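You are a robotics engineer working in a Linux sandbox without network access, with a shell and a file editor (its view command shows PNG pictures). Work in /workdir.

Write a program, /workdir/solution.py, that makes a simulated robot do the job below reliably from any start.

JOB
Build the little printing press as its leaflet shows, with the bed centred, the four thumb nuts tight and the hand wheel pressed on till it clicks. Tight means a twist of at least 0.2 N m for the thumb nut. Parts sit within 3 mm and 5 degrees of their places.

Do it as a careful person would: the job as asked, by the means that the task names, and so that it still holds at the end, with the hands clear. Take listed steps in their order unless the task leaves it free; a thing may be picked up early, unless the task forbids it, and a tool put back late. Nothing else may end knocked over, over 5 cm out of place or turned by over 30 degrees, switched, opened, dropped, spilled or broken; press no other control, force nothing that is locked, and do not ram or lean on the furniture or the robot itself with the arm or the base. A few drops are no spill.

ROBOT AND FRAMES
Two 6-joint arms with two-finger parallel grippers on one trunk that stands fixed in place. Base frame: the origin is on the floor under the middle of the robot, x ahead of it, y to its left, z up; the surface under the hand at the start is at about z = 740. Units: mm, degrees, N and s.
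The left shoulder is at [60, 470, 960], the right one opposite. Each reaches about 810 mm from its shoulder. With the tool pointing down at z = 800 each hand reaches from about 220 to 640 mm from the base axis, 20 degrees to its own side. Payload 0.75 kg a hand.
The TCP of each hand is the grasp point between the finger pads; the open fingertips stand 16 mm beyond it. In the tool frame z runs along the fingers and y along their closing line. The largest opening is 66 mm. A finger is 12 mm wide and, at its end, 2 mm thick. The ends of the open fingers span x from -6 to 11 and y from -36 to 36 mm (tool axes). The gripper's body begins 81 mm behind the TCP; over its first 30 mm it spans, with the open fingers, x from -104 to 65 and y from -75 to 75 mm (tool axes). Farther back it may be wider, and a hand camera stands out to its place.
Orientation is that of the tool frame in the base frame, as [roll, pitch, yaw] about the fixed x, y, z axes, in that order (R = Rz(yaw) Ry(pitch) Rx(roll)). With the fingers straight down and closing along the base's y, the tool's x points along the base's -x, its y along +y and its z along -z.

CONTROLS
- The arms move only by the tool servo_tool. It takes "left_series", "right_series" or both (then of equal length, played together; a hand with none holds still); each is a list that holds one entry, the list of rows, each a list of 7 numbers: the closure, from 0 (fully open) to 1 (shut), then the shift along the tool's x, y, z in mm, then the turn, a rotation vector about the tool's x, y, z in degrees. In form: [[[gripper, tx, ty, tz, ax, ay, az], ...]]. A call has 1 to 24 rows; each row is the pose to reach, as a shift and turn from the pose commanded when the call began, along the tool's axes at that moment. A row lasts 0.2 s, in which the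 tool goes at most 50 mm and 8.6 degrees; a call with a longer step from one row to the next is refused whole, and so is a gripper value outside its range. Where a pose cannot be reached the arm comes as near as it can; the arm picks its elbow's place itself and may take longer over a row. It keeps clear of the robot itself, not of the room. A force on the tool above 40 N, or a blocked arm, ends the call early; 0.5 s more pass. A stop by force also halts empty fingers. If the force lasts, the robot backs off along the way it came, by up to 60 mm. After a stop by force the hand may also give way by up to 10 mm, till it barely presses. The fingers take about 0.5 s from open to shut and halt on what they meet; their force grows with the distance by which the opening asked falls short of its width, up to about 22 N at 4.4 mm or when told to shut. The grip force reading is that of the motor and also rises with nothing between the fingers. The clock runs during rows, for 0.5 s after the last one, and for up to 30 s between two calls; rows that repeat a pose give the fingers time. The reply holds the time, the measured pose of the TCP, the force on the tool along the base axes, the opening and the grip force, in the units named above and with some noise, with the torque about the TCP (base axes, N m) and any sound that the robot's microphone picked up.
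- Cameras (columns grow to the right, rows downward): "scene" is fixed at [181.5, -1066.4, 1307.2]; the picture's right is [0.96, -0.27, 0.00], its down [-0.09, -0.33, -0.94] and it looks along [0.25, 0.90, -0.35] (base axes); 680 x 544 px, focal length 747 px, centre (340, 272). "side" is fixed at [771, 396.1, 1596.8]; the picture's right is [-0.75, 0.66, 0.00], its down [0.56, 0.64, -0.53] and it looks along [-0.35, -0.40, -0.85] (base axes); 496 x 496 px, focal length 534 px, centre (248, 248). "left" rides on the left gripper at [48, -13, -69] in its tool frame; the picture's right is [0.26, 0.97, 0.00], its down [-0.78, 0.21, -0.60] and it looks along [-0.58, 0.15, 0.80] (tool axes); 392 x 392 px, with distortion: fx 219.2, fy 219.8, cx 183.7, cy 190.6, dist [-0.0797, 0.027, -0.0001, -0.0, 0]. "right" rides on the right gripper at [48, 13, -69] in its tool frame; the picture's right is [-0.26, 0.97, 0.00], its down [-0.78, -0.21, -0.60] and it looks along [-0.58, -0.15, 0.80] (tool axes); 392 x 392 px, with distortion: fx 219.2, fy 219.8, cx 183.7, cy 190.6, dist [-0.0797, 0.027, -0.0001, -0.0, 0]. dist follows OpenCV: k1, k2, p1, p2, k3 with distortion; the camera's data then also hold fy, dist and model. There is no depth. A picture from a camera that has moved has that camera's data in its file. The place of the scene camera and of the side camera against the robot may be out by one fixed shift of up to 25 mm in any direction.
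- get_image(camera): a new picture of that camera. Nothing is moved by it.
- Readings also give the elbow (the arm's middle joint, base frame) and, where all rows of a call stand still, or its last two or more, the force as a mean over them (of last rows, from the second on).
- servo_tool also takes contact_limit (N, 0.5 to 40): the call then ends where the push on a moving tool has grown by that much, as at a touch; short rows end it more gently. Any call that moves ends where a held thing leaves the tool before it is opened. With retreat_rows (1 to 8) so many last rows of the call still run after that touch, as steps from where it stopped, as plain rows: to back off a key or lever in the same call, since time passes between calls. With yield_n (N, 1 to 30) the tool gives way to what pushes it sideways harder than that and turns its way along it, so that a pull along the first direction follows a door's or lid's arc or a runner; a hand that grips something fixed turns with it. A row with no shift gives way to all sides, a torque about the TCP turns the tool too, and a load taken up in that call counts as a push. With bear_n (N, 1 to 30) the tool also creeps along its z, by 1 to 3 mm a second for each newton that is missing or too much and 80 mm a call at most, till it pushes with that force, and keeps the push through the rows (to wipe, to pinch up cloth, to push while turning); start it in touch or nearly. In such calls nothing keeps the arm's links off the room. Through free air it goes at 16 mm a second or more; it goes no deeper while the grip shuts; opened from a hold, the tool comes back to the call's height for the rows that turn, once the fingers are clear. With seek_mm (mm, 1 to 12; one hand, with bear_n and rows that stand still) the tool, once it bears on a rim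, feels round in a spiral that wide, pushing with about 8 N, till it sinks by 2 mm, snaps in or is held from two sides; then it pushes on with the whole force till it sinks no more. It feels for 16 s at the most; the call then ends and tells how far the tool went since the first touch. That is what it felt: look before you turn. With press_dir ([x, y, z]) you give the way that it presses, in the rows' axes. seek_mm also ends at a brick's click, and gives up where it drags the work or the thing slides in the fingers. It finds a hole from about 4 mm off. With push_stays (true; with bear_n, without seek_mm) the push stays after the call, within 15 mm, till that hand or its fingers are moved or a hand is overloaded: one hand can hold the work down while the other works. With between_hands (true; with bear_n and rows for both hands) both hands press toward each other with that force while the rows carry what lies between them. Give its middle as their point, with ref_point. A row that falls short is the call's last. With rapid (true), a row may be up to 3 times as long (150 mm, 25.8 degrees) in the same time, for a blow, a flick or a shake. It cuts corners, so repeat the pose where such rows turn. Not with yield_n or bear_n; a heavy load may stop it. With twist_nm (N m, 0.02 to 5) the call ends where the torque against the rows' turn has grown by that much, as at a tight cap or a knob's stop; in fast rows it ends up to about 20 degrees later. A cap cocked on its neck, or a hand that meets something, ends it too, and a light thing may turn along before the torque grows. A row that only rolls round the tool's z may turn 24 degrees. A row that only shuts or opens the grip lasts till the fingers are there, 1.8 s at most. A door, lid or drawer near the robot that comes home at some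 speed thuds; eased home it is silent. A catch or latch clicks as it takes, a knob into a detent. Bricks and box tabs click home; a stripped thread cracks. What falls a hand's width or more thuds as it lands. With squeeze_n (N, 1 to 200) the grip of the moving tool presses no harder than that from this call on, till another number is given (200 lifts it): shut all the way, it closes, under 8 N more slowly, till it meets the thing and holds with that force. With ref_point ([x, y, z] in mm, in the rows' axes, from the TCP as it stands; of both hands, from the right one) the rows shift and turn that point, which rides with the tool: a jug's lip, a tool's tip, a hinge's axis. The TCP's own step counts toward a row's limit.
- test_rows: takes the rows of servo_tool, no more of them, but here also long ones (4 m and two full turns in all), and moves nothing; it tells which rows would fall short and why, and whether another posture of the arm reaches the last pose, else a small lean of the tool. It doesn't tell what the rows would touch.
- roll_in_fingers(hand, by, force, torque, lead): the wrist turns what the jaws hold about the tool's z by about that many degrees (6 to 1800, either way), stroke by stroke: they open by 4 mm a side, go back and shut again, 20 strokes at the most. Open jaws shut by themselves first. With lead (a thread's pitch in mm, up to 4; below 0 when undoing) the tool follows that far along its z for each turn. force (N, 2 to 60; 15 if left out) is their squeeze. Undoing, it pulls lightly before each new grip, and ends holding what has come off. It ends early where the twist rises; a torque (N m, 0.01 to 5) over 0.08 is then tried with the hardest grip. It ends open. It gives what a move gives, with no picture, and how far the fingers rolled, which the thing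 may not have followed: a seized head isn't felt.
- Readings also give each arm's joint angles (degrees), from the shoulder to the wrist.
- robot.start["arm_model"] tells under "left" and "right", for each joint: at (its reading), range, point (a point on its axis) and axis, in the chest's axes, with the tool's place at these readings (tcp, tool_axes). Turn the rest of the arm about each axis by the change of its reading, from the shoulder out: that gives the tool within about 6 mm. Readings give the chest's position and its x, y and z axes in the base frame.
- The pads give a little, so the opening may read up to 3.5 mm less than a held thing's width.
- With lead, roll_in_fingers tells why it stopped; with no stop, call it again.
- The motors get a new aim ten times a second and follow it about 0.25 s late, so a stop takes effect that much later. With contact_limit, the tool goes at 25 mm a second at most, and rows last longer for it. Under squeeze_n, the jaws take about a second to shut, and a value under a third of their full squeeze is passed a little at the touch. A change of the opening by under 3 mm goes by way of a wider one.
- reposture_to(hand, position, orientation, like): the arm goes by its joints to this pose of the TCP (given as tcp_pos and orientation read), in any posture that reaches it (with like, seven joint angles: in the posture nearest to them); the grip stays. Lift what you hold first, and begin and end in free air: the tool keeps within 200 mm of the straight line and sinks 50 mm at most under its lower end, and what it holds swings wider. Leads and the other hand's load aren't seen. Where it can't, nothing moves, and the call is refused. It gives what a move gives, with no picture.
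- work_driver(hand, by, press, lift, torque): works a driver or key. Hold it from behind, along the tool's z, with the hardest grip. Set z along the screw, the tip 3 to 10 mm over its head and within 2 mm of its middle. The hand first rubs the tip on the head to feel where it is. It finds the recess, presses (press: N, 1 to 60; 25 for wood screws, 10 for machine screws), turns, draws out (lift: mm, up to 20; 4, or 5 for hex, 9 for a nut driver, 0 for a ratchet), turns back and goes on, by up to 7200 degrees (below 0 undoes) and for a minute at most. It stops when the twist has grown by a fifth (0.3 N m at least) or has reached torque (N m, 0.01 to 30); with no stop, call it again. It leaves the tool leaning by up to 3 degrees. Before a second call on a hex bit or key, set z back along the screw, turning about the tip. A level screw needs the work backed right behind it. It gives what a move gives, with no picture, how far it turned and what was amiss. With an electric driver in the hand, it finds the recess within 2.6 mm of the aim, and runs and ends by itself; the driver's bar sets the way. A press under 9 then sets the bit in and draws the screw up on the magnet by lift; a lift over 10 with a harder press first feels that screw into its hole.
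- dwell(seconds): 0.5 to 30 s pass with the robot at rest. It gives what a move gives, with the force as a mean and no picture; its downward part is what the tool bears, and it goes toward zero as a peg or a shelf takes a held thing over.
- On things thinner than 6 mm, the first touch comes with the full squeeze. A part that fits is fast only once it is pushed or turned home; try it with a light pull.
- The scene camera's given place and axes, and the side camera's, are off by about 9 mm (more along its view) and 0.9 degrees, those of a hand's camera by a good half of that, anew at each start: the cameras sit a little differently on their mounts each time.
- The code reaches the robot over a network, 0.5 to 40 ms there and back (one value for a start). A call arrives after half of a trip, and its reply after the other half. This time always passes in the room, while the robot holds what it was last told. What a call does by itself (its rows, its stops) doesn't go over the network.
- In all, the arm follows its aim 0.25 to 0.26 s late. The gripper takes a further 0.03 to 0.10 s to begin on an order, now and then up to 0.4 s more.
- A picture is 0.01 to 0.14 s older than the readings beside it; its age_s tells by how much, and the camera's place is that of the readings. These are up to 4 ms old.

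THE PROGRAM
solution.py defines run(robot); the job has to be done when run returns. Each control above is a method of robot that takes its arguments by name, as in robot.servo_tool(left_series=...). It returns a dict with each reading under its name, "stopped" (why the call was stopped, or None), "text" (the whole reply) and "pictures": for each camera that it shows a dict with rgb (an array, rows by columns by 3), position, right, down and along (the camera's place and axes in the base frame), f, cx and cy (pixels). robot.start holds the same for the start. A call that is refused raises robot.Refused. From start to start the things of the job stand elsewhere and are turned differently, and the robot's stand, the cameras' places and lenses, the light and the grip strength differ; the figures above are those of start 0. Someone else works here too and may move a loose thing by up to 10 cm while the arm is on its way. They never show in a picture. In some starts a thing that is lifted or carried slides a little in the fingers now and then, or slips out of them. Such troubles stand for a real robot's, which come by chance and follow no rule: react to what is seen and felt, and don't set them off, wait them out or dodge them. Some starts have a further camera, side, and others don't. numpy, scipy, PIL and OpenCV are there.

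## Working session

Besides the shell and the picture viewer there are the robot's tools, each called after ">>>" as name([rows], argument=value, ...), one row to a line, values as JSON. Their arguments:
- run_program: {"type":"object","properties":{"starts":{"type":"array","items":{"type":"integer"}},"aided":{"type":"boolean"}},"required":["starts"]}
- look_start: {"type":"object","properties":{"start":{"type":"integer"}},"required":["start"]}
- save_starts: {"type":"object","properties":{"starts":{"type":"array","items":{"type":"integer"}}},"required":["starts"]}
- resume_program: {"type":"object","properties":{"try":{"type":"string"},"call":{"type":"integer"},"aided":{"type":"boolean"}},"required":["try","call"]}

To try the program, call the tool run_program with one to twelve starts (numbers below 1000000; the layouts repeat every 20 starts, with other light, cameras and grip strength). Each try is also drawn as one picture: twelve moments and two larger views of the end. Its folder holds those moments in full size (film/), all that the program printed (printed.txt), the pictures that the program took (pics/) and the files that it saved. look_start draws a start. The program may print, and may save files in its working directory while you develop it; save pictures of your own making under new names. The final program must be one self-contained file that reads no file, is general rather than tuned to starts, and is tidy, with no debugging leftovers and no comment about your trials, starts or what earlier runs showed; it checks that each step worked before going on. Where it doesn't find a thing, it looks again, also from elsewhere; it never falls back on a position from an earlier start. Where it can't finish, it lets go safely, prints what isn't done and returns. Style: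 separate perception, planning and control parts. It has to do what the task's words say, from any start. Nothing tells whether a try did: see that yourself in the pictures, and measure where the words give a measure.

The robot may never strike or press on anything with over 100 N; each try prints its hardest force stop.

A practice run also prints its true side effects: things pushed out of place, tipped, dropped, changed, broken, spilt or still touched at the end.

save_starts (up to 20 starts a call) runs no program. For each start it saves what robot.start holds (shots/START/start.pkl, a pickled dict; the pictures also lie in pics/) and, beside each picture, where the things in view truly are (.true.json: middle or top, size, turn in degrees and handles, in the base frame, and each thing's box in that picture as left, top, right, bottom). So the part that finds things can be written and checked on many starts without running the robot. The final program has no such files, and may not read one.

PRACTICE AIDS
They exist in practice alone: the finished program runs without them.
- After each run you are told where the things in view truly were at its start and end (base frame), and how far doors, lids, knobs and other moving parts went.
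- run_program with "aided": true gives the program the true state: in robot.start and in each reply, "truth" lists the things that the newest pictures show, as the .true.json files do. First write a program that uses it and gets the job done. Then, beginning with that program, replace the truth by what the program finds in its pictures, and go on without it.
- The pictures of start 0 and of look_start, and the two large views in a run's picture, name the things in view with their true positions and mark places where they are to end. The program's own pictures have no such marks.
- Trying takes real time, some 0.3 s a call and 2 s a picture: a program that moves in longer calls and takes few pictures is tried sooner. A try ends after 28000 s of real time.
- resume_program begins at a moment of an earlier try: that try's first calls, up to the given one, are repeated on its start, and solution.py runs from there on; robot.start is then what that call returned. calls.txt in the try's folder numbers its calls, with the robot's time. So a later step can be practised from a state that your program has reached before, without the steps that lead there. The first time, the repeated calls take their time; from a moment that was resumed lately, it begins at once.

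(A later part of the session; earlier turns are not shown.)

```bash
cd /workdir && sed -n 340,680p src/b_vision.py
```

```text
        self.cov -= weight @ info @ across.T
        self.cov = (self.cov + self.cov.T) / 2
        for hand in HANDS:
            self.linkages[hand].errors += change[self.slots[hand]]
        for thing in self.things:
            thing.local = nudged(thing.local, change[thing.slot])

    def loosen(self, thing, cov):
        self.cov[np.ix_(thing.slot, thing.slot)] += cov

    def put(self, thing, holder, local, cov):
        """Forgets what was known of a thing's pose and sets it anew."""
        thing.holder, thing.local, thing.lost = holder, local, False
        self.cov[thing.slot], self.cov[:, thing.slot] = 0, 0
        self.loosen(thing, cov)

    def hand_over(self, thing, holder):
        """Keeps a thing where it is and lets it ride with another holder from now on."""
        local = inverse(self.frame(holder)) @ self.frame(thing)
        change = np.eye(len(self.cov))
        change[thing.slot] = self.gain(thing) - carried(local) @ self.gain(holder)
        self.cov = change @ self.cov @ change.T
        thing.holder, thing.local = holder, local

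    def add(self, kind):
        thing = Thing(kind, np.arange(6) + len(self.cov))
        self.cov = np.pad(self.cov, (0, 6))
        self.things.append(thing)
        return thing

    def observe(self, hand, picture, doubted=None):
        """Takes in a picture. doubted maps things to what their covariance may have grown by."""
        self.linkages[hand].refine(camera_pose(picture) @ inverse(self.mounts[hand]))
        self.forget_play(hand)
        view, doubted = View(picture), doubted or {}
        view.classify(self.bare_table(view, hand, 0, self.present()), self.table_tones[hand])
        if self.finger_looks[hand] < 4 and self.linkages[hand].width > 30 and all(thing.holder != hand for thing in self.things):
            self.fit_fingers(view, hand)
        for thing in self.things:
            thing.fit = None
        strayed = [thing for thing in self.things if thing.lost]
        for thing in sorted(self.things, key=lambda t: (t.holder != hand, t in doubted, ORDER.index(t.kind))):
            self.track(view, hand, thing, doubted.get(thing))
        self.discover(view, hand)
        for thing in strayed:
            if thing.lost and (thing.kind == "base" or self.possible(thing.kind, thing.local)):
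                thing.lost = False
                self.track(view, hand, thing, None, strict=True)
                thing.lost = thing.fit is None
        return view

    def forget_play(self, hand):
        """The part of the arm's error that changes with its posture fades as it moves."""
        kept = np.exp(-np.linalg.norm(self.linkages[hand].angles - self.looked[hand]) / 25)
        slots = self.slots[hand][Linkage.PLAY]
        self.cov[slots] *= kept
        self.cov[:, slots] *= kept
        self.cov[slots, slots] += (1 - kept ** 2) * Linkage.SPREAD[Linkage.PLAY] ** 2
        self.linkages[hand].errors[Linkage.PLAY] *= kept
        self.looked[hand] = self.linkages[hand].angles

    def fit_fingers(self, view, hand):
        rows = finger_outline(self.linkages[hand].width)

        def visible(frame):
            return rows[view.shows(apply(frame, rows[:, :3]))], 1.0

        seen = inverse(self.mount(hand))
        gain = self.gain(hand) - self.camera_gain(hand, seen)
        fit = view.fit(visible, "dark", seen, gain @ self.cov @ gain.T + spreads(0.3, 0.3, 0.3, 0, 0, 0))
        if fit and fit.support > 0.72:
            self.update(gain, fit.info / 2, fit.pull(seen) / 2)
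            self.finger_looks[hand] += 1

    def screens(self, hand, things):
        """The fingers and these things, as they stand in the camera's way: solids, the way into their frame, and a
        safety margin."""
        camera = self.camera(hand)
        return [(finger_solids(self.linkages[hand].width), self.mount(hand), 1.2)] + [
            (thing.shape.solids, inverse(self.frame(thing)) @ camera, 0.8) for thing in things]

    def bare_table(self, view, hand, beyond, covers):
        """The cells of the picture's grid that look at the table and at none of the things that cover it."""
        camera = self.camera(hand)
        places = view.ground(camera, TABLE)
        points = apply(inverse(camera), places.reshape(-1, 3))
        bare = on_table(places, beyond).ravel() & view.shows(points)
        bare[bare] = ~hidden(points[bare], self.screens(hand, covers), 2)
        return bare.reshape(places.shape[:2])

    @staticmethod
    def visibility(view, shape, screens, riders=()):
        """A function that gives, for a frame, the rows of the shape's outline that show and their share of it."""
        def visible(frame):
            rows = shape.outline(frame, view.up)
            rows = rows[~hidden(apply(frame, rows[:, :3]), [(shape.solids, inverse(frame), -0.4)])]
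            points = apply(frame, rows[:, :3])
            shown = view.shows(points)
            own = [(rider.shape.solids, inverse(frame @ rider.local), 0.8) for rider in riders]
            shown[shown] = ~hidden(points[shown], screens + own)
            return rows[shown], rows[shown, 9].sum() / (rows[:, 9].sum() + 1e-9)
        return visible

    def fit_shape(self, view, shape, screens, seen, cov, riders=()):
        fit = view.fit(self.visibility(view, shape, screens, riders), shape.colour, seen,
                       cov + spreads(0, 0, 0, 0, shape.spin, 0), shape.step)
        return fit.unspun(seen) if fit and shape.spin else fit

    def track(self, view, hand, thing, doubt, strict=False):
        """Fits a thing about where it is expected. A mounted one is believed to have moved only on clear evidence."""
        seen = inverse(self.camera(hand)) @ self.frame(thing)
        distance = np.linalg.norm(seen[:3, 3])
        if thing not in self.present() or distance > 520 or not view.shows(apply(seen, thing.shape.edges[:, :3])).any():
            return
        gain = self.gain(thing) - self.camera_gain(hand, seen)
        expected, screens = gain @ self.cov @ gain.T, self.screens(hand, self.present(thing))
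        if doubt is None and thing.holder is None:
            doubt = outer_spreads(thing.local, 2, 2, 0, 0, 0, 2)
        fit = None if doubt is None else self.fit_shape(view, thing.shape, screens, seen, 1.5 * expected + doubt)
        favour = 0.1 * isinstance(thing.holder, Thing)
        if fit is None or favour or fit.support < 0.8:
            firm = self.fit_shape(view, thing.shape, screens, seen, 1.5 * expected)
            if firm and (fit is None or firm.support + favour > fit.support):
                fit = firm
        if fit is None or fit.length < 25 or strict and not (fit.convincing(0.12) and fit.length > 100):
            return
        if not fit.convincing():
            plain = fit.share > 0.7 or thing.kind == "base" and fit.length > 200
            thing.lost = thing.holder is None and plain and distance < 380 and fit.support + 2 * fit.likeness < 0.95
            return
        pull = fit.pull(seen)
        surprise = pull @ np.linalg.lstsq(fit.info + fit.info @ expected @ fit.info, pull, rcond=1e-9)[0]
        if surprise > 25:
            if doubt is None or fit.share < 0.4:
                return
            self.loosen(thing, doubt * 4)
        self.update(gain, fit.info, pull)
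        thing.fit = fit
        if thing.faith is not None and thing.holder is None and distance < 200 and fit.share > 0.5:
            self.weigh_sides(view, thing, screens)

    def weigh_sides(self, view, thing, screens):
        """Some parts have one outline either way round; this turns one over if its groove, boss or hub says so."""
        over, visible = pose(axes=rot(X * 180)), self.visibility(view, thing.shape, screens)
        rival = self.fit_shape(view, thing.shape, screens, thing.fit.frame @ over, spreads(1, 1, 2, 1, 1, 0))
        for fit, sign in ((thing.fit, 1), (rival, -1)) if rival else ():
            rows, _ = visible(fit.frame)
            thing.faith += sign * view.bears_out(rows[thing.shape.telltale(*rows[:, :3].T)], fit.frame)
        if thing.faith < -6:
            self.cov[thing.slot] = carried(over) @ self.cov[thing.slot]
            self.cov[:, thing.slot] = self.cov[:, thing.slot] @ carried(over).T
            thing.local, thing.faith = thing.local @ over, -thing.faith
        thing.faith = min(thing.faith, 20)

    def discover(self, view, hand):
        """Looks for the things that are not known or not where they were."""
        if "base" in self.missing():
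            self.seek_base(view, hand)
        earlier = self.hints + [Hint(0, thing.kind, thing.local, False) for thing in self.things if thing.lost]
        for kinds in (["wheel"], [kind for kind in ORDER if kind not in ("base", "wheel")]):
            found = [(kind, self.examine(view, hand, kind, ray))
                     for kind in kinds if kind in self.missing() for ray in self.patches(view, hand, kind)]
            for kind, fit in sorted((f for f in found if f[1]), key=lambda f: -f[1].support - f[1].likeness):
                self.consider(hand, kind, fit, earlier)
        self.hints = [hint for hint in self.hints if hint.kind in self.missing()]

    def consider(self, hand, kind, fit, earlier):
        """Adopts a clear sighting or notes a hint. A part that has strayed must show alike in two pictures."""
        frame, clear = self.camera(hand) @ fit.frame, fit.share > 0.7 and fit.convincing(0.14)
        sure = clear
        if self.strayed(kind):
            fair = fit.share > 0.55 and fit.convincing(0.05) and np.linalg.norm(fit.frame[:3, 3]) < 320
            sure = fair and any((clear or hint.clear) and hint.kind == kind and alike(kind, hint.frame, frame) for hint in earlier)
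        if sure:
            self.adopt(hand, kind, fit)
        elif (clear or fit.support > 0.5 and fit.likeness > 0.3) and self.possible(kind, frame):
            self.hints.append(Hint(fit.support + fit.likeness + clear, kind, frame, clear))

    def strayed(self, kind):
        return [thing for thing in self.find(kind) if thing.lost]

    def missing(self):
        return [kind for kind in ORDER if sum(not thing.lost for thing in self.find(kind)) < COUNTS[kind]]

    def seek_base(self, view, hand):
        """Lays the base's square over the picture's green, as seen from above, and fits it from there."""
        camera, shape, trials = self.camera(hand), SHAPES["base"], []
        places = view.ground(camera, TABLE + PLATE)
        votes = 2 * view.colour("green", 1) - view.colour("table", 1) - view.colour("shade", 1)
        votes = cv2.resize(votes, places.shape[:2], interpolation=cv2.INTER_AREA)[on_table(places)]
        before = next((heading(base.local[:3, 0]) for base in self.find("base")), -90)
        riders = [rider for base in self.find("base") for rider in self.riders(base)]
        for axes in (rot(Z * (before + turn)) for turn in range(-44, 45, 4)):
            sums = np.histogram2d(*(places[on_table(places)] @ axes)[:, :2].T, np.arange(-902, 902, 4), weights=votes)[0]
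            sums = cv2.boxFilter(sums, -1, (41, 41), normalize=False)
            cell = np.argwhere(sums > sums.max() - 0.5).mean(0)
            trials.append((sums.max(), pose(axes @ (*(4 * cell - 900), TABLE), axes)))
        score, frame = max(trials, key=lambda trial: trial[0])
        fit = score > 150 and self.fit_shape(view, shape, self.screens(hand, self.present()), inverse(camera) @ frame,
                                             spreads(6, 6, 3, 2, 2, 4), riders)
        if fit and fit.convincing(0.14) and np.linalg.eigvalsh(fit.info[np.ix_((0, 1, 5), (0, 1, 5))])[0] > 1:
            self.adopt(hand, "base", fit)

    def patches(self, view, hand, kind):
        """Rays, in base axes, to where the picture has much of a kind's colour and nothing known accounts for it."""
        camera, colour = self.camera(hand), SHAPES[kind].colour
        covers = [thing for thing in self.present() if not self.strayed(kind) or thing.shape.colour == colour
                  or thing.fit and colour in NEUTRAL and thing.shape.colour in NEUTRAL]
        bare = self.bare_table(view, hand, 30 + STRAY_MARGIN * bool(self.strayed(kind)), covers).astype(np.float32)
        image = blurred(view.colour(colour, 1) * cv2.resize(bare, (view.size,) * 2), 12 if kind == "bed" else 4)
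        peaks = np.argwhere((image >= cv2.dilate(image, np.ones((21, 21)))) & (image > 0.3))
        rays = []
        for row, column in sorted(peaks, key=lambda p: -image[p[0], p[1]])[:6]:
            ray = camera[:3, :3] @ view.rays(np.array([[column, row]], float))[0]
            ray *= (TABLE + 20 - camera[2, 3]) / min(ray[2], -1e-3)
            if np.linalg.norm(ray) < 470 and all(np.linalg.norm(ray - other) > 25 for other in rays):
                rays.append(ray)
        return rays

    def examine(self, view, hand, kind, ray):
        """The best fit of a kind of thing along a ray. One that has strayed may lie in any way, and on other things."""
        camera, shape, strayed = self.camera(hand), SHAPES[kind], self.strayed(kind)
        screens, fits = self.screens(hand, self.present()), []

        def refine(seen, slack):
            gain = self.camera_gain(hand, seen)
            fit = self.fit_shape(view, shape, screens, seen, slack + gain @ self.cov @ gain.T / 2)
            if fit and (not strayed or self.possible(kind, camera @ fit.frame)):
                fits.append(fit)

        for lie in LIES[kind] if strayed else [AXES]:
            score, seen = self.rough_match(view, camera, kind, lie, resting_height(kind, lie) if strayed else STANDING[kind], ray)
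            if score > 0.12:
                refine(seen, outer_spreads(lie, *((4, 4, 7, 5, 5, 5) if strayed else (3, 3, 2, 1, 1, 5))))
        aloft = strayed and kind == self.sought and self.crowded(camera[:3, 3] + np.outer((0.5, 0.75, 1), ray))
        if aloft and np.linalg.norm(ray) < 330 and not any(fit.convincing(0.25) for fit in fits):
            for seen in self.tumbled(view, camera, kind, ray):
                refine(seen, spreads(4, 4, 4, 6, 6, 6))
        return max(fits, key=lambda fit: fit.merit, default=None)

    def crowded(self, places):
        """Whether there is anything near these places for a part to come to rest on."""
        return any(np.linalg.norm(places[:, :2] - self.frame(thing)[:2, 3], axis=1).min() < (150 if thing.kind == "base" else 80)
                   for thing in self.present() if thing.holder is None)

    @staticmethod
    def tumbled(view, camera, kind, ray):
        """The likeliest frames, in the camera's, for a part that lies near a ray at any height and aslant."""
        shape, draw, trials = SHAPES[kind], view.random.normal, []
        size = np.ptp(shape.solids[0].corners, axis=0)

        def attempt(seen, spread, blur):
            rows = shape.outline(seen, view.up)
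            rows = rows[::len(rows) // 50 + 1]
            if len(rows) < 6:
                return -1, seen
            _, normals, lengths, _ = view.trace(rows, seen)
            shifts = draw(size=(60, 3)) * spread
            scores = view.agreement(rows, shape.colour, view.pixels(apply(seen, rows[:, :3] + shifts[:, None])), normals, lengths, blur)
            return scores.max() * lengths.mean() ** 0.3, seen @ pose(shifts[scores.argmax()])

        for lie in itertools.islice(itertools.cycle(LIES[kind]), 900):
            place = camera[:3, 3] + ray * (TABLE + view.random.uniform(10, 130) - camera[2, 3]) / ray[2]
            axes = rot(draw(size=3) * (14, 14, 0)) @ rot(Z * view.random.uniform(0, 360)) @ lie
            trials.append(attempt(inverse(camera) @ pose(place, axes), size / 5 + 3, 4))
        for count, spread, blur in ((30, 1, 4), (20, 0.7, 4), (12, 0.5, 2), (8, 0.3, 2)):
            trials.sort(key=lambda trial: -trial[0])
            trials = [max((attempt(pose(seen[:3, 3] * draw(1, 0.08 * spread), seen[:3, :3] @ rot(draw(size=3) * 8 * spread)),
                                   4 * spread, blur) for _ in range(12)), key=lambda trial: trial[0]) for _, seen in trials[:count]]
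        return [seen for _, seen in trials]

    @staticmethod
    def rough_match(view, camera, kind, lie, height, ray):
        """Tries a part that lies one way in all turns and at all places near a ray; gives the best score and frame."""
        shape, trials = SHAPES[kind], []
        corners = shape.solids[0].corners @ lie.T
        place = camera[:3, 3] + ray * (TABLE + height + 0.5 * corners[:, 2].max() - camera[2, 3]) / ray[2]
        shifts = np.array(list(itertools.product(np.linspace(-1, 1, 11), np.linspace(-1, 1, 15), [0])))
        shifts = (shifts * (np.ptp(corners, axis=0) * 0.4 + 4)) @ lie
        for yaw in range(96, 270, 12) if np.ptp(np.ptp(corners[:, :2], axis=0)) > 1 else [0]:
            seen = inverse(camera) @ pose((*place[:2], TABLE + height), rot(Z * yaw) @ lie)
            rows = shape.outline(seen, view.up)
            rows = rows[coloured(rows, shape.colour)]
            rows = rows[::len(rows) // 60 + 1]
            if len(rows) < 6:
                return 0, seen
            _, normals, lengths, _ = view.trace(rows, seen)
            scores = view.match(shape.colour, view.pixels(apply(seen, rows[:, :3] + shifts[:, None])), normals,
                                lengths * rows[:, 9].clip(0.4, 1), 2)
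            trials.append((scores.max(), seen @ pose(shifts[scores.argmax()])))
        return max(trials, key=lambda trial: trial[0])

    def possible(self, kind, frame):
        """Whether a part could be at this frame: inside nothing else and, if it has strayed, borne by something."""
        shape, strayed = SHAPES[kind], bool(self.strayed(kind))
        core = (shape.solids[0].corners * np.array([0.6, 0.3, 0])[:, None, None]).reshape(-1, 3)
        others = [(thing.shape, inverse(self.frame(thing)) @ frame) for thing in self.present()]
        if not on_table(frame[:3, 3], STRAY_MARGIN * strayed) or any(
                rival.solids[0].distance(apply(way, core)).min() <= 0 for rival, way in others):
            return False
        height = apply(frame, shape.body.corners)[:, 2].min() - TABLE
        return not strayed or -9 < height < 10 + 15 * self.on_stand(frame) or height > 0 and any(
            rival.body.distance(apply(way, shape.skeleton)) < 8 for rival, way in others)

    def adopt(self, hand, kind, fit):
        """Takes a fitted thing into the scene, as lying on the table unless the fit says otherwise."""
        camera, strayed = self.camera(hand), self.strayed(kind)
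        frame = camera @ fit.frame
        lie = max(LIES[kind], key=lambda axes: axes[2] @ frame[2, :3])
        height, ray = resting_height(kind, lie) if strayed else STANDING[kind], frame[:3, 3] - camera[:3, 3]
        tilt = np.cross(frame[:3, :3] @ lie[2], Z) / RAD
        slack = (1.5 if kind in ROUND else 0.2) * np.ones(3)
        if strayed and kind != "base" and (kind in ROUND or np.linalg.norm(tilt) > 6 or frame[2, 3] > TABLE + height + 6):
            slack = (3, 4, 4)
        else:
            frame = pose(frame[:3, 3] + ray * (TABLE + height - frame[2, 3]) / ray[2], rot(tilt) @ frame[:3, :3])
        if kind not in self.missing() or not self.possible(kind, frame):
            return
        thing = min(strayed, key=lambda t: np.linalg.norm(t.local[:3, 3] - frame[:3, 3])) if strayed else self.add(kind)
        if kind in ROUND and not strayed:
            self.stands.append(frame[:3, 3])
        self.put(thing, None, frame, outer_spreads(frame, 40, 40, *slack, 20))
        seen = inverse(camera) @ frame
        self.update(self.gain(thing) - self.camera_gain(hand, seen), fit.info, fit.pull(seen))
        thing.fit, thing.faith = fit, 0 if strayed and thing.shape.telltale else None


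def hidden(points, screens, extra=0.0):
    """Which points, in the camera's frame, lie behind any of the screens."""
    result = np.zeros(len(points), bool)
    for solids, way, margin in screens:
        inner = apply(way, points)
        for solid in solids:
            result |= solid.blocks(way[:3, 3], inner, margin + extra)
    return result
```

```bash
cd /workdir && cat src/e_hand.py
```

```text
# ======================================================================================================
# Control: looking, taking and putting
# ======================================================================================================

# Hand poses (x, y, z, yaw, pitch) from which the left camera sees its half of the table; the right mirrors them.
VIEWS = ((340, 110, 930, -15, -5), (450, 110, 930, -20, 0), (545, 150, 905, -8, 5), (550, 260, 915, 0, 0),
         (480, 310, 920, 0, -5), (340, 300, 930, 0, -10))
MORE_VIEWS = ((260, 40, 950, -20, -10), (400, 20, 930, -50, 5), (250, 200, 930, 0, -15), (520, 420, 920, 10, 0),
              (380, 430, 930, 10, -5), (230, 360, 930, 0, -15), (600, 200, 880, -15, 18))
PARK = (230, 380, 980, 0, 10)
SLIP = (4, 0.2, 4, 0.4, 6, 0.4)                 # how a held part may have moved, in the tool's axes
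UNGUIDED = ("black roller", "bed", "silver roller")       # nothing leads these to their places
THREAD_PITCH, WRIST_END = 1.25, 165
TIGHT = 0.32                                    # N m as read: the twist asked for, and the wrist's own friction
PECKS = [(0, 0), (0, 0)] + [(r * np.cos(a), r * np.sin(a)) for r, n in ((1.3, 5), (2.6, 9))
                            for a in np.linspace(0, 2 * np.pi, n, endpoint=False)]


def mirrored(hand, x, y, z, yaw, pitch):
    return pose((x, SIDE[hand] * y, z), downward(SIDE[hand] * yaw, pitch))


def other(hand):
    return HANDS[hand == "left"]


def nearest_hands(place):
    return HANDS if place[1] > 0 else HANDS[::-1]


class Worker:
    """The skills that the leaflet's steps are made of."""

    def __init__(self, robot):
        self.scene = Scene(robot.start)
        self.planner = Planner(self.scene)
        self.rig = Rig(robot, self.scene.linkages)
        self.arms = self.rig.arms
        self.parked = dict.fromkeys(HANDS, False)
        self.asides = {hand: np.zeros(2) for hand in HANDS}     # how far off the studs have been found
        self.manner = None      # of the grasp that was tried last

    @property
    def base(self):
        return self.scene.find("base")[0]

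    def load(self, hand):
        return next((thing for thing in self.scene.things if thing.holder == hand), None)

    def look(self, hand, doubted=None):
        doubted, load = dict(doubted or {}), self.load(hand)
        if load:
            doubted[load] = outer_spreads(load.local, *SLIP)
            self.scene.loosen(load, doubted[load] / 100)
        self.scene.observe(hand, self.rig.robot.get_image(camera=hand)["pictures"][hand], doubted)
        if load:
            load.unseen = 0 if load.fit else load.unseen + 1

    def lose(self, thing):
        """Notes that a thing has fallen, somewhere below where it was."""
        frame = self.scene.frame(thing)
        note("DROPPED", thing, frame[:3, 3])
        self.scene.put(thing, None, pose((*frame[:2, 3], TABLE + STANDING[thing.kind]), frame[:3, :3]), np.eye(6))
        thing.lost = True

    def park(self, hand):
        if not self.parked[hand]:
            self.arms[hand].sweep(self.planner.route(hand, mirrored(hand, *PARK), self.load(hand)), 40)
            self.parked[hand] = True

    def travel(self, hand, target, alone=True, lowest=TABLE):
        if alone:
            self.park(other(hand))
        self.parked[hand] = False
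        self.arms[hand].sweep(self.planner.route(hand, target, self.load(hand), lowest))

    def rise(self, hand, height):
        arm = self.arms[hand]
        way = Z if self.load(hand) else exit_way(arm.tool)
        arm.line(self.planner.within_reach(hand, shifted(arm.tool, way * height)), free=False)

    def survey(self):
        for hand in HANDS:
            for view in VIEWS:
                self.travel(hand, mirrored(hand, *view))
                self.look(hand)
        for kind in self.scene.missing():
            self.search(kind)

    def search(self, kind):
        """Looks till all of a kind are known: where a picture hints at one, where one last was, then everywhere."""
        scene, tours = self.scene, []
        lasts = [scene.frame(thing)[:3, 3] for thing in scene.strayed(kind)]
        views = [(hand, mirrored(hand, *view)) for hand in HANDS for view in MORE_VIEWS + VIEWS]
        if lasts:
            views.sort(key=lambda view: np.linalg.norm(apply(view[1], (-25, 0, 150))[:2] - lasts[0][:2]))
        while views and kind in scene.missing():
            hints = [hint.frame[:3, 3] for hint in sorted(scene.hints, key=lambda hint: -hint.score) if hint.kind == kind]
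            scene.sought = kind
            self.peer(*(self.next_lookout(hints + lasts, tours) or views.pop(0)))
            scene.sought = None
        if len(scene.find(kind)) < COUNTS[kind] and len(LIES[kind]) > 1:
            scene.add(kind).lost = True         # from now on it is looked for in any way of lying

    def next_lookout(self, places, tours):
        """The hand and pose for a look at the first of the places that is not yet seen from all sides, or None.
        tours keeps the places visited so far, each with the looks that are left for it."""
        for place in places:
            if len(tours) < 8 and all(np.linalg.norm((place - old)[:2]) > 30 for old, _ in tours):
                looks = [(hand, tool) for hand in nearest_hands(place) for tool in self.planner.lookouts(hand, place)]
                tours.append((place, looks[:4]))
            for old, looks in tours:
                if looks and np.linalg.norm((place - old)[:2]) <= 30:
                    return looks.pop(0)
        return None

    def peer(self, hand, tool):
        self.arms[hand].closure = 0.0
        try:
            self.travel(hand, tool, lowest=890)
        except Trouble:
            return
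        self.look(hand)

    def sight_base(self, hand):
        """Looks at the base, from other places too if it is hidden or has moved; tells whether it has stayed."""
        start, before = self.arms[hand].tool, self.scene.frame(self.base)
        shifts = [(0, 0, 0), (-30, 90, 20), (-30, -90, 20), (40, 70, 40), (40, -70, 40)]
        for tried, shift in enumerate(shifts + shifts):
            if tried:
                self.travel(hand, shifted(start, shift), lowest=900)
            self.base.lost |= tried == 4
            self.look(hand)
            signs = [thing.fit for thing in self.scene.riders(self.base) if thing.fit and thing.fit.convincing(0.14)]
            if self.base.fit or len(signs) > 1 or any(fit.support > 0.85 and fit.length > 80 for fit in signs):
                return not tried and np.abs(offset(before, self.scene.frame(self.base))).max() < 6
        self.base.lost = True
        raise Trouble("the base is not where it was")

    def miss(self, thing):
        """Notes that a thing does not show where it should; it may have been moved or knocked over."""
        self.scene.hand_over(thing, None)
        thing.lost = True

    def take(self, hand, thing, goals, final=False):
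        """Grips a thing by a grasp that suits one of the goals; returns the frame at which it is to be put."""
        arm, scene = self.arms[hand], self.scene
        for _ in range(4):
            plan, expected = self.planner.transfer(hand, thing, goals, final), scene.frame(thing)
            if plan is None:
                raise Trouble(f"the {hand} hand has no grasp for the {thing}")
            grasp, tool = plan.grasp, plan.turn @ plan.grasp.tool
            arm.closure, self.manner = 0.0, grasp.manner
            way = exit_way(expected @ tool)
            self.travel(hand, shifted(expected @ tool, way * 55))
            self.look(hand)
            if not thing.fit:
                self.miss(thing)
                raise Trouble(f"the {thing} is not where it was")
            change = np.abs(offset(expected, scene.frame(thing)))
            if change[3:].max() > 90:
                raise Trouble(f"the {thing} lies the other way round")
            if change.max() < 8:
                break
        arm.closure = max(1 - (grasp.width + 2 * grasp.room) / OPENING, 0)
        expected = scene.frame(thing)
        arm.line(shifted(expected @ tool, way * 28))
        self.look(hand)
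        if thing.lost or np.abs(offset(expected, scene.frame(thing))).max() > 12:
            raise Trouble(f"the {thing} is no longer where it was")
        target, slack = scene.frame(thing) @ tool, min(1.5, grasp.room / 3)
        if arm.settle(shifted(target, way * 26), (slack, slack, 4, 2, 2, 2), TIP) > 2:
            raise Trouble(f"the fingers do not line up with the {thing}")
        if arm.line(target, 5) or arm.settle(target, (1.5, 1.5, 1.2, 2, 2, 2), TIP, 2) > 3.5:
            raise Trouble(f"the fingers do not get down about the {thing}")
        if arm.grip(0, squeeze_n=200):
            arm.grip(0)
        note("pick", hand, thing, scene.frame(thing)[:3, 3], "tilt", round(np.degrees(np.arccos(-target[2, 2]))), grasp.width, arm.linkage.width, self.rig.reply["clock"])
        if not grasp.width - 5 < arm.linkage.width < grasp.width + (6 if "roller" in thing.kind else 3.5):
            self.miss(thing)
            raise Trouble(f"the fingers did not close on the {thing}")
        local = inverse(arm.tool) @ scene.frame(thing) @ plan.turn
        local[:3, :3] = rot(np.cross(local[:3, :3] @ grasp.tool[:3, 1], Y) / RAD) @ local[:3, :3]
        local[1, 3] = inverse(grasp.tool)[1, 3]
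        scene.put(thing, hand, local, outer_spreads(local, 2, 0.3, 1.5, 0.5, 2, 0.5))
        thing.grasp, thing.unseen, arm.held = grasp, 0, min(arm.linkage.width, grasp.width)
        return plan.goal

    def pick(self, hand, thing, goals, final=False):
        goal = self.take(hand, thing, goals, final)
        self.rise(hand, 35)
        self.look(hand)
        return goal

    def release(self, hand, thing, holder, local, cov):
        """Lets go of a thing that stands at a pose in its new holder, and draws the hand up."""
        self.arms[hand].grip(thing.grasp.width + 2 * HOLDS[thing.kind].ease)
        self.scene.put(thing, holder, local, cov)
        self.rise(hand, 40)

    def set_down(self, hand, thing, frame):
        """Stands the held thing on the table."""
        arm, scene = self.arms[hand], self.scene
        self.travel(hand, shifted(frame, Z * 35) @ inverse(thing.local))
        self.look(hand)
        arm.line(shifted(frame, Z * 8) @ inverse(thing.local))
        arm.settle(shifted(frame, Z * 6) @ inverse(thing.local), (6, 6, 2, 2, 2, 6), thing.local[:3, 3], 2)
        arm.line(shifted(frame, Z * -1.5) @ inverse(thing.local), 3, free=False, contact_limit=16)
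        frame = pose((*scene.frame(thing)[:2, 3], frame[2, 3]), frame[:3, :3])
        self.release(hand, thing, None, frame, outer_spreads(frame, 3, 3, 0.2, 0.2, 0.2, 3))
        self.look(hand)
        if not thing.fit:
            self.miss(thing)
            self.search(thing.kind)

    def shift(self, thing, hands, wish, avoid=()):
        """Moves a loose thing to a free place near the wished-for one, and stands it upright there. One that cannot be
        righted in one go is stood on its end, or else moved as it lies. Tells whether any of this could be done."""
        planner, ups = self.planner, (self.scene.frame(thing) @ symmetries(thing.kind))[:, 2, :3]
        lies = [AXES] + [lie for lie in [max(LIES[thing.kind], key=lambda lie: (ups @ lie[2]).max())] if lie is not AXES]
        if thing.kind not in ROUND and np.abs(ups[:, 1]).max() < 0.7 and len(lies) > 1:
            lies.insert(1, rot(ON_END))
        for (stage, lie), hand in itertools.product(enumerate(lies), hands):
            for frames in planner.free_places(hand, thing, lie, wish, avoid):
                if stage and planner.transfer(hand, thing, frames):
                    goals = planner.free_places(hand, thing, lies[stage - 1], frames[0][:2, 3], avoid)[0]
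                    frames = [frame for frame in frames if planner.transfer(hand, thing, goals, frame=frame)]
                elif stage:
                    continue
                if frames and planner.transfer(hand, thing, frames):
                    self.set_down(hand, thing, self.pick(hand, thing, frames))
                    return True
        return False

    def aim(self, thing, seat, height, aside=(0, 0)):
        """The tool's pose that brings the held thing to a height on its way into its seat."""
        return self.scene.frame(self.base) @ shifted(seat.local, seat.way @ (*aside, height)) @ inverse(thing.local)

    def astray(self, thing, seat):
        """A thing's shift and turn from its seat, in the axes of its way in."""
        frame = inverse(self.scene.frame(self.base)) @ self.scene.frame(thing)
        return np.r_[(frame[:3, 3] - seat.local[:3, 3]) @ seat.way, rotvec(frame @ inverse(seat.local)) @ seat.way]

    def approach(self, hand, thing, seat):
        """Brings the held thing to the start of its way in, with the base in sight."""
        for attempt in range(3):
            self.travel(hand, shifted(self.aim(thing, seat, seat.entry + 12), Z * seat.drop))
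            if attempt == 2 or self.sight_base(hand):
                break
        self.arms[hand].line(self.aim(thing, seat, seat.entry + 12))
        self.look(hand)

    def hover(self, hand, thing, seat, aside):
        """Lines the held thing up just short of its first touch."""
        arm, along = self.arms[hand], self.scene.frame(self.base)[:3, :3] @ seat.way[:, 2]
        foot = apply(thing.local, seat.way[:, 2] @ seat.local[:3, :3] * -min(STANDING[thing.kind], 20))
        arm.line(self.aim(thing, seat, seat.entry + 6, aside), 3)
        arm.settle(self.aim(thing, seat, seat.entry + 3.5, aside), (*(0.5 + np.abs(along)), 1, 1, 0.7), foot)

    def insert(self, hand, thing, seat, height):
        """Feels for the way in, and slides the thing along it to a height short of its seat."""
        self.approach(hand, thing, seat)
        on_studs = thing.kind in ("saddle", "spacer", "clamp", "nut")
        for peck in PECKS:
            if thing.unseen > 1:
                raise Trouble(f"the {thing} has shifted in the fingers")
            middle = self.asides[hand] * on_studs
            aside = middle + np.multiply(peck, thing.kind not in UNGUIDED)
            self.hover(hand, thing, seat, aside)
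            note("peck", thing, np.round(aside, 1), self.astray(thing, seat))
            if self.slide(hand, thing, seat, height, aside, middle) or self.rig.snapped:
                self.asides[hand] += on_studs * 0.4 * (self.astray(thing, seat)[:2].clip(-1.5, 1.5) - self.asides[hand])
                return
            self.arms[hand].line(self.aim(thing, seat, seat.entry + 14, aside), 5, free=False)
            if not self.sight_base(hand):
                self.approach(hand, thing, seat)
        raise Trouble(f"the {thing} does not go in")

    def slide(self, hand, thing, seat, height, aside, middle):
        """Slides the thing in, easing it past the ledge where a stud's thread ends; false if it does not go in."""
        arm, lag, catches = self.arms[hand], None, 0
        ledge = THREAD_END + STANDING[thing.kind] - seat.local[2, 3]
        goal = seat.entry - 1.5
        while catches < 7:
            stopped = arm.line(self.aim(thing, seat, goal - (lag or 0), aside), 4, free=False)
            *astray, level = self.astray(thing, seat)[:3]
            note("   slide", round(goal, 1), lag and round(lag, 1), self.astray(thing, seat), self.rig.reply[hand + "_force"])
            caught = lag is not None and level > goal + 2.2
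            if level < height + (3.5 if caught else 0.3):
                return thing.kind not in UNGUIDED or np.abs(astray).max() < 1.8
            if stopped == "out of reach":
                raise Trouble(f"the {hand} arm cannot bring the {thing} to its place")
            if caught and level > seat.entry - 4.5:
                return False
            if caught:
                catches += 1
                aside = middle + np.array(PECKS[catches]) * 0.7 - 0.4 * (astray - middle)
                arm.line(self.aim(thing, seat, level + 7, aside), 3, free=False)
                goal = level - 4.5
                continue
            lag = np.clip((lag or 0) + level - goal, -1, 3.5)
            aside = aside - 0.6 * np.array(astray) if thing.kind in UNGUIDED else (aside + astray) / 2 if level < ledge - 2.5 else aside
            stride = 4.5 if level > seat.entry - 4.5 else 20
            goal = max(min(height - 1, level - 4), level - stride, min(ledge, level) - 4.5 if level > ledge - 2 else -np.inf)
        return False

    def around(self, hand, nut, height, aside=0.0):
        """The tool's pose, upright and rolled as it is, with the fingers about a nut or that much above it."""
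        axes = self.arms[hand].tool[:3, :3]
        axes = rot(np.cross(axes[:, 2], -Z) / RAD) @ axes
        return pose(self.scene.frame(nut)[:3, 3] + Z * (height + HOLDS["nut"].tip) - axes @ (aside, 0, TIP[2]), axes)

    def regrip(self, hand, nut, twist, aside):
        """Opens the fingers, rolls the wrist back, and takes a nut on its stud anew."""
        arm = self.arms[hand]
        arm.grip(42)
        arm.anchor()
        arm.roll(twist)
        self.look(hand)
        target = self.around(hand, nut, -1.2, aside)
        if arm.tool[2, 3] > target[2, 3] + 4:
            arm.line(target, 6)
        arm.settle(target, (1.2, 1.2, 1.4, 1.5, 1.5, 20), TIP, 3)
        arm.grip(0, squeeze_n=200)
        if not 21 < arm.linkage.width < 29:
            if not nut.fit and arm.linkage.width < 12:
                self.lose(nut)
            raise Trouble("the fingers did not close on the nut")

    def stroke(self, hand, nut, seat):
        """Turns a nut as far as the wrist goes, slowly where its seat may be near; tells whether it met resistance."""
        arm = self.arms[hand]
        start = arm.twist
        clear = start + (self.astray(nut, seat)[2] - 3.6) / THREAD_PITCH * 360
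        stopped = clear > start + 30 and arm.roll(min(clear, WRIST_END), twist_nm=0.2)
        while not stopped and arm.twist < WRIST_END - 8:
            stopped = arm.roll(min(arm.twist + 180, WRIST_END), 8, twist_nm=0.11)
        nut.local = shifted(nut.local, Z * (start - arm.twist) / 360 * THREAD_PITCH)
        self.scene.loosen(nut, spreads(0, 0, 0.5, 0, 0, 0))
        self.scene.loosen(self.base, spreads(0.5, 0.5, 0, 0, 0, 0.3) * (16 if stopped else 1))
        note("   stroke", round(start), round(arm.twist), self.astray(nut, seat)[:3], self.rig.reply[hand + "_moment"][2], arm.linkage.width, (stopped or "")[:60])
        if arm.linkage.width < 21:
            raise Trouble("the fingers slid off the nut")
        return bool(stopped)

    def wring(self, hand):
        """Turns a seated nut on by a few degrees at a time; returns the greatest twist that it took."""
        arm, twists = self.arms[hand], []
        for twist in arm.twist + np.arange(3, 22, 3):
            arm.roll(twist, 1.5)
            twists.append(self.rig.reply[hand + "_moment"][2])
            if twists[-1] > TIGHT + 0.08:
                break
        note("   wring", twists, self.rig.reply.get("heard"))
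        arm.roll(arm.twist)
        self.scene.loosen(self.base, spreads(2, 2, 0, 0, 0, 1.5))
        return max(twists)

    def screw_down(self, hand, nut, seat):
        """Runs a nut down its stud stroke by stroke, and tightens it."""
        arm, seated, tries = self.arms[hand], False, 0
        if np.linalg.norm(apply(arm.tool, TIP) - self.scene.frame(nut)[:3, 3]) > 50:
            place = self.scene.frame(nut)[:3, 3]
            self.travel(hand, pose(place + Z * 60, downward(heading(place - arm.linkage.shoulder) / 2)))
            self.sight_base(hand)
        for _ in range(18):
            self.regrip(hand, nut, -30 if seated else -WRIST_END, 2.5 if seated else 1)
            if not seated:
                seated = self.stroke(hand, nut, seat)
                continue
            twist, tries = self.wring(hand), tries + 1
            if twist > TIGHT - 0.02 * (tries - 1):
                arm.grip(42)
                self.rise(hand, 40)
                self.look(hand)
                note("tight", twist, self.astray(nut, seat), self.rig.reply["clock"])
                if self.astray(nut, seat)[2] > 4.5:
                    raise Trouble("a nut binds before it is down")
                return
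            seated = twist > 0.2
        raise Trouble("a nut does not get tight")

    def press_on(self, hand, wheel, seat):
        """Presses the wheel on, harder and harder till it clicks, and then draws the roller back to its middle."""
        arm, outward = self.arms[hand], self.scene.frame(self.base)[:3, :3] @ seat.way[:, 2]
        for force in (3, 5, 7, 8.5, 10, 12):
            if self.rig.snapped or self.astray(wheel, seat)[2] < -7:
                break
            self.rig.play({arm: [arm.straining(-outward * force, wheel.local[:3, 3])] * 3})
            note("   press", force, self.astray(wheel, seat), self.rig.reply[hand + "_force"], self.rig.reply.get("heard"))
        self.rig.play({arm: [arm.straining(outward * 0, wheel.local[:3, 3])]})
        self.scene.loosen(self.base, spreads(2, 2, 0, 0, 0, 1.5))
        for _ in range(4):
            self.look(hand)
            level = self.astray(wheel, seat)[2]
            note("   pressed", self.astray(wheel, seat), self.rig.snapped)
            if not self.rig.snapped or abs(level) < 1:
                return
            arm.line(shifted(arm.tool, outward * -level.clip(-3, 3)), free=False)
```

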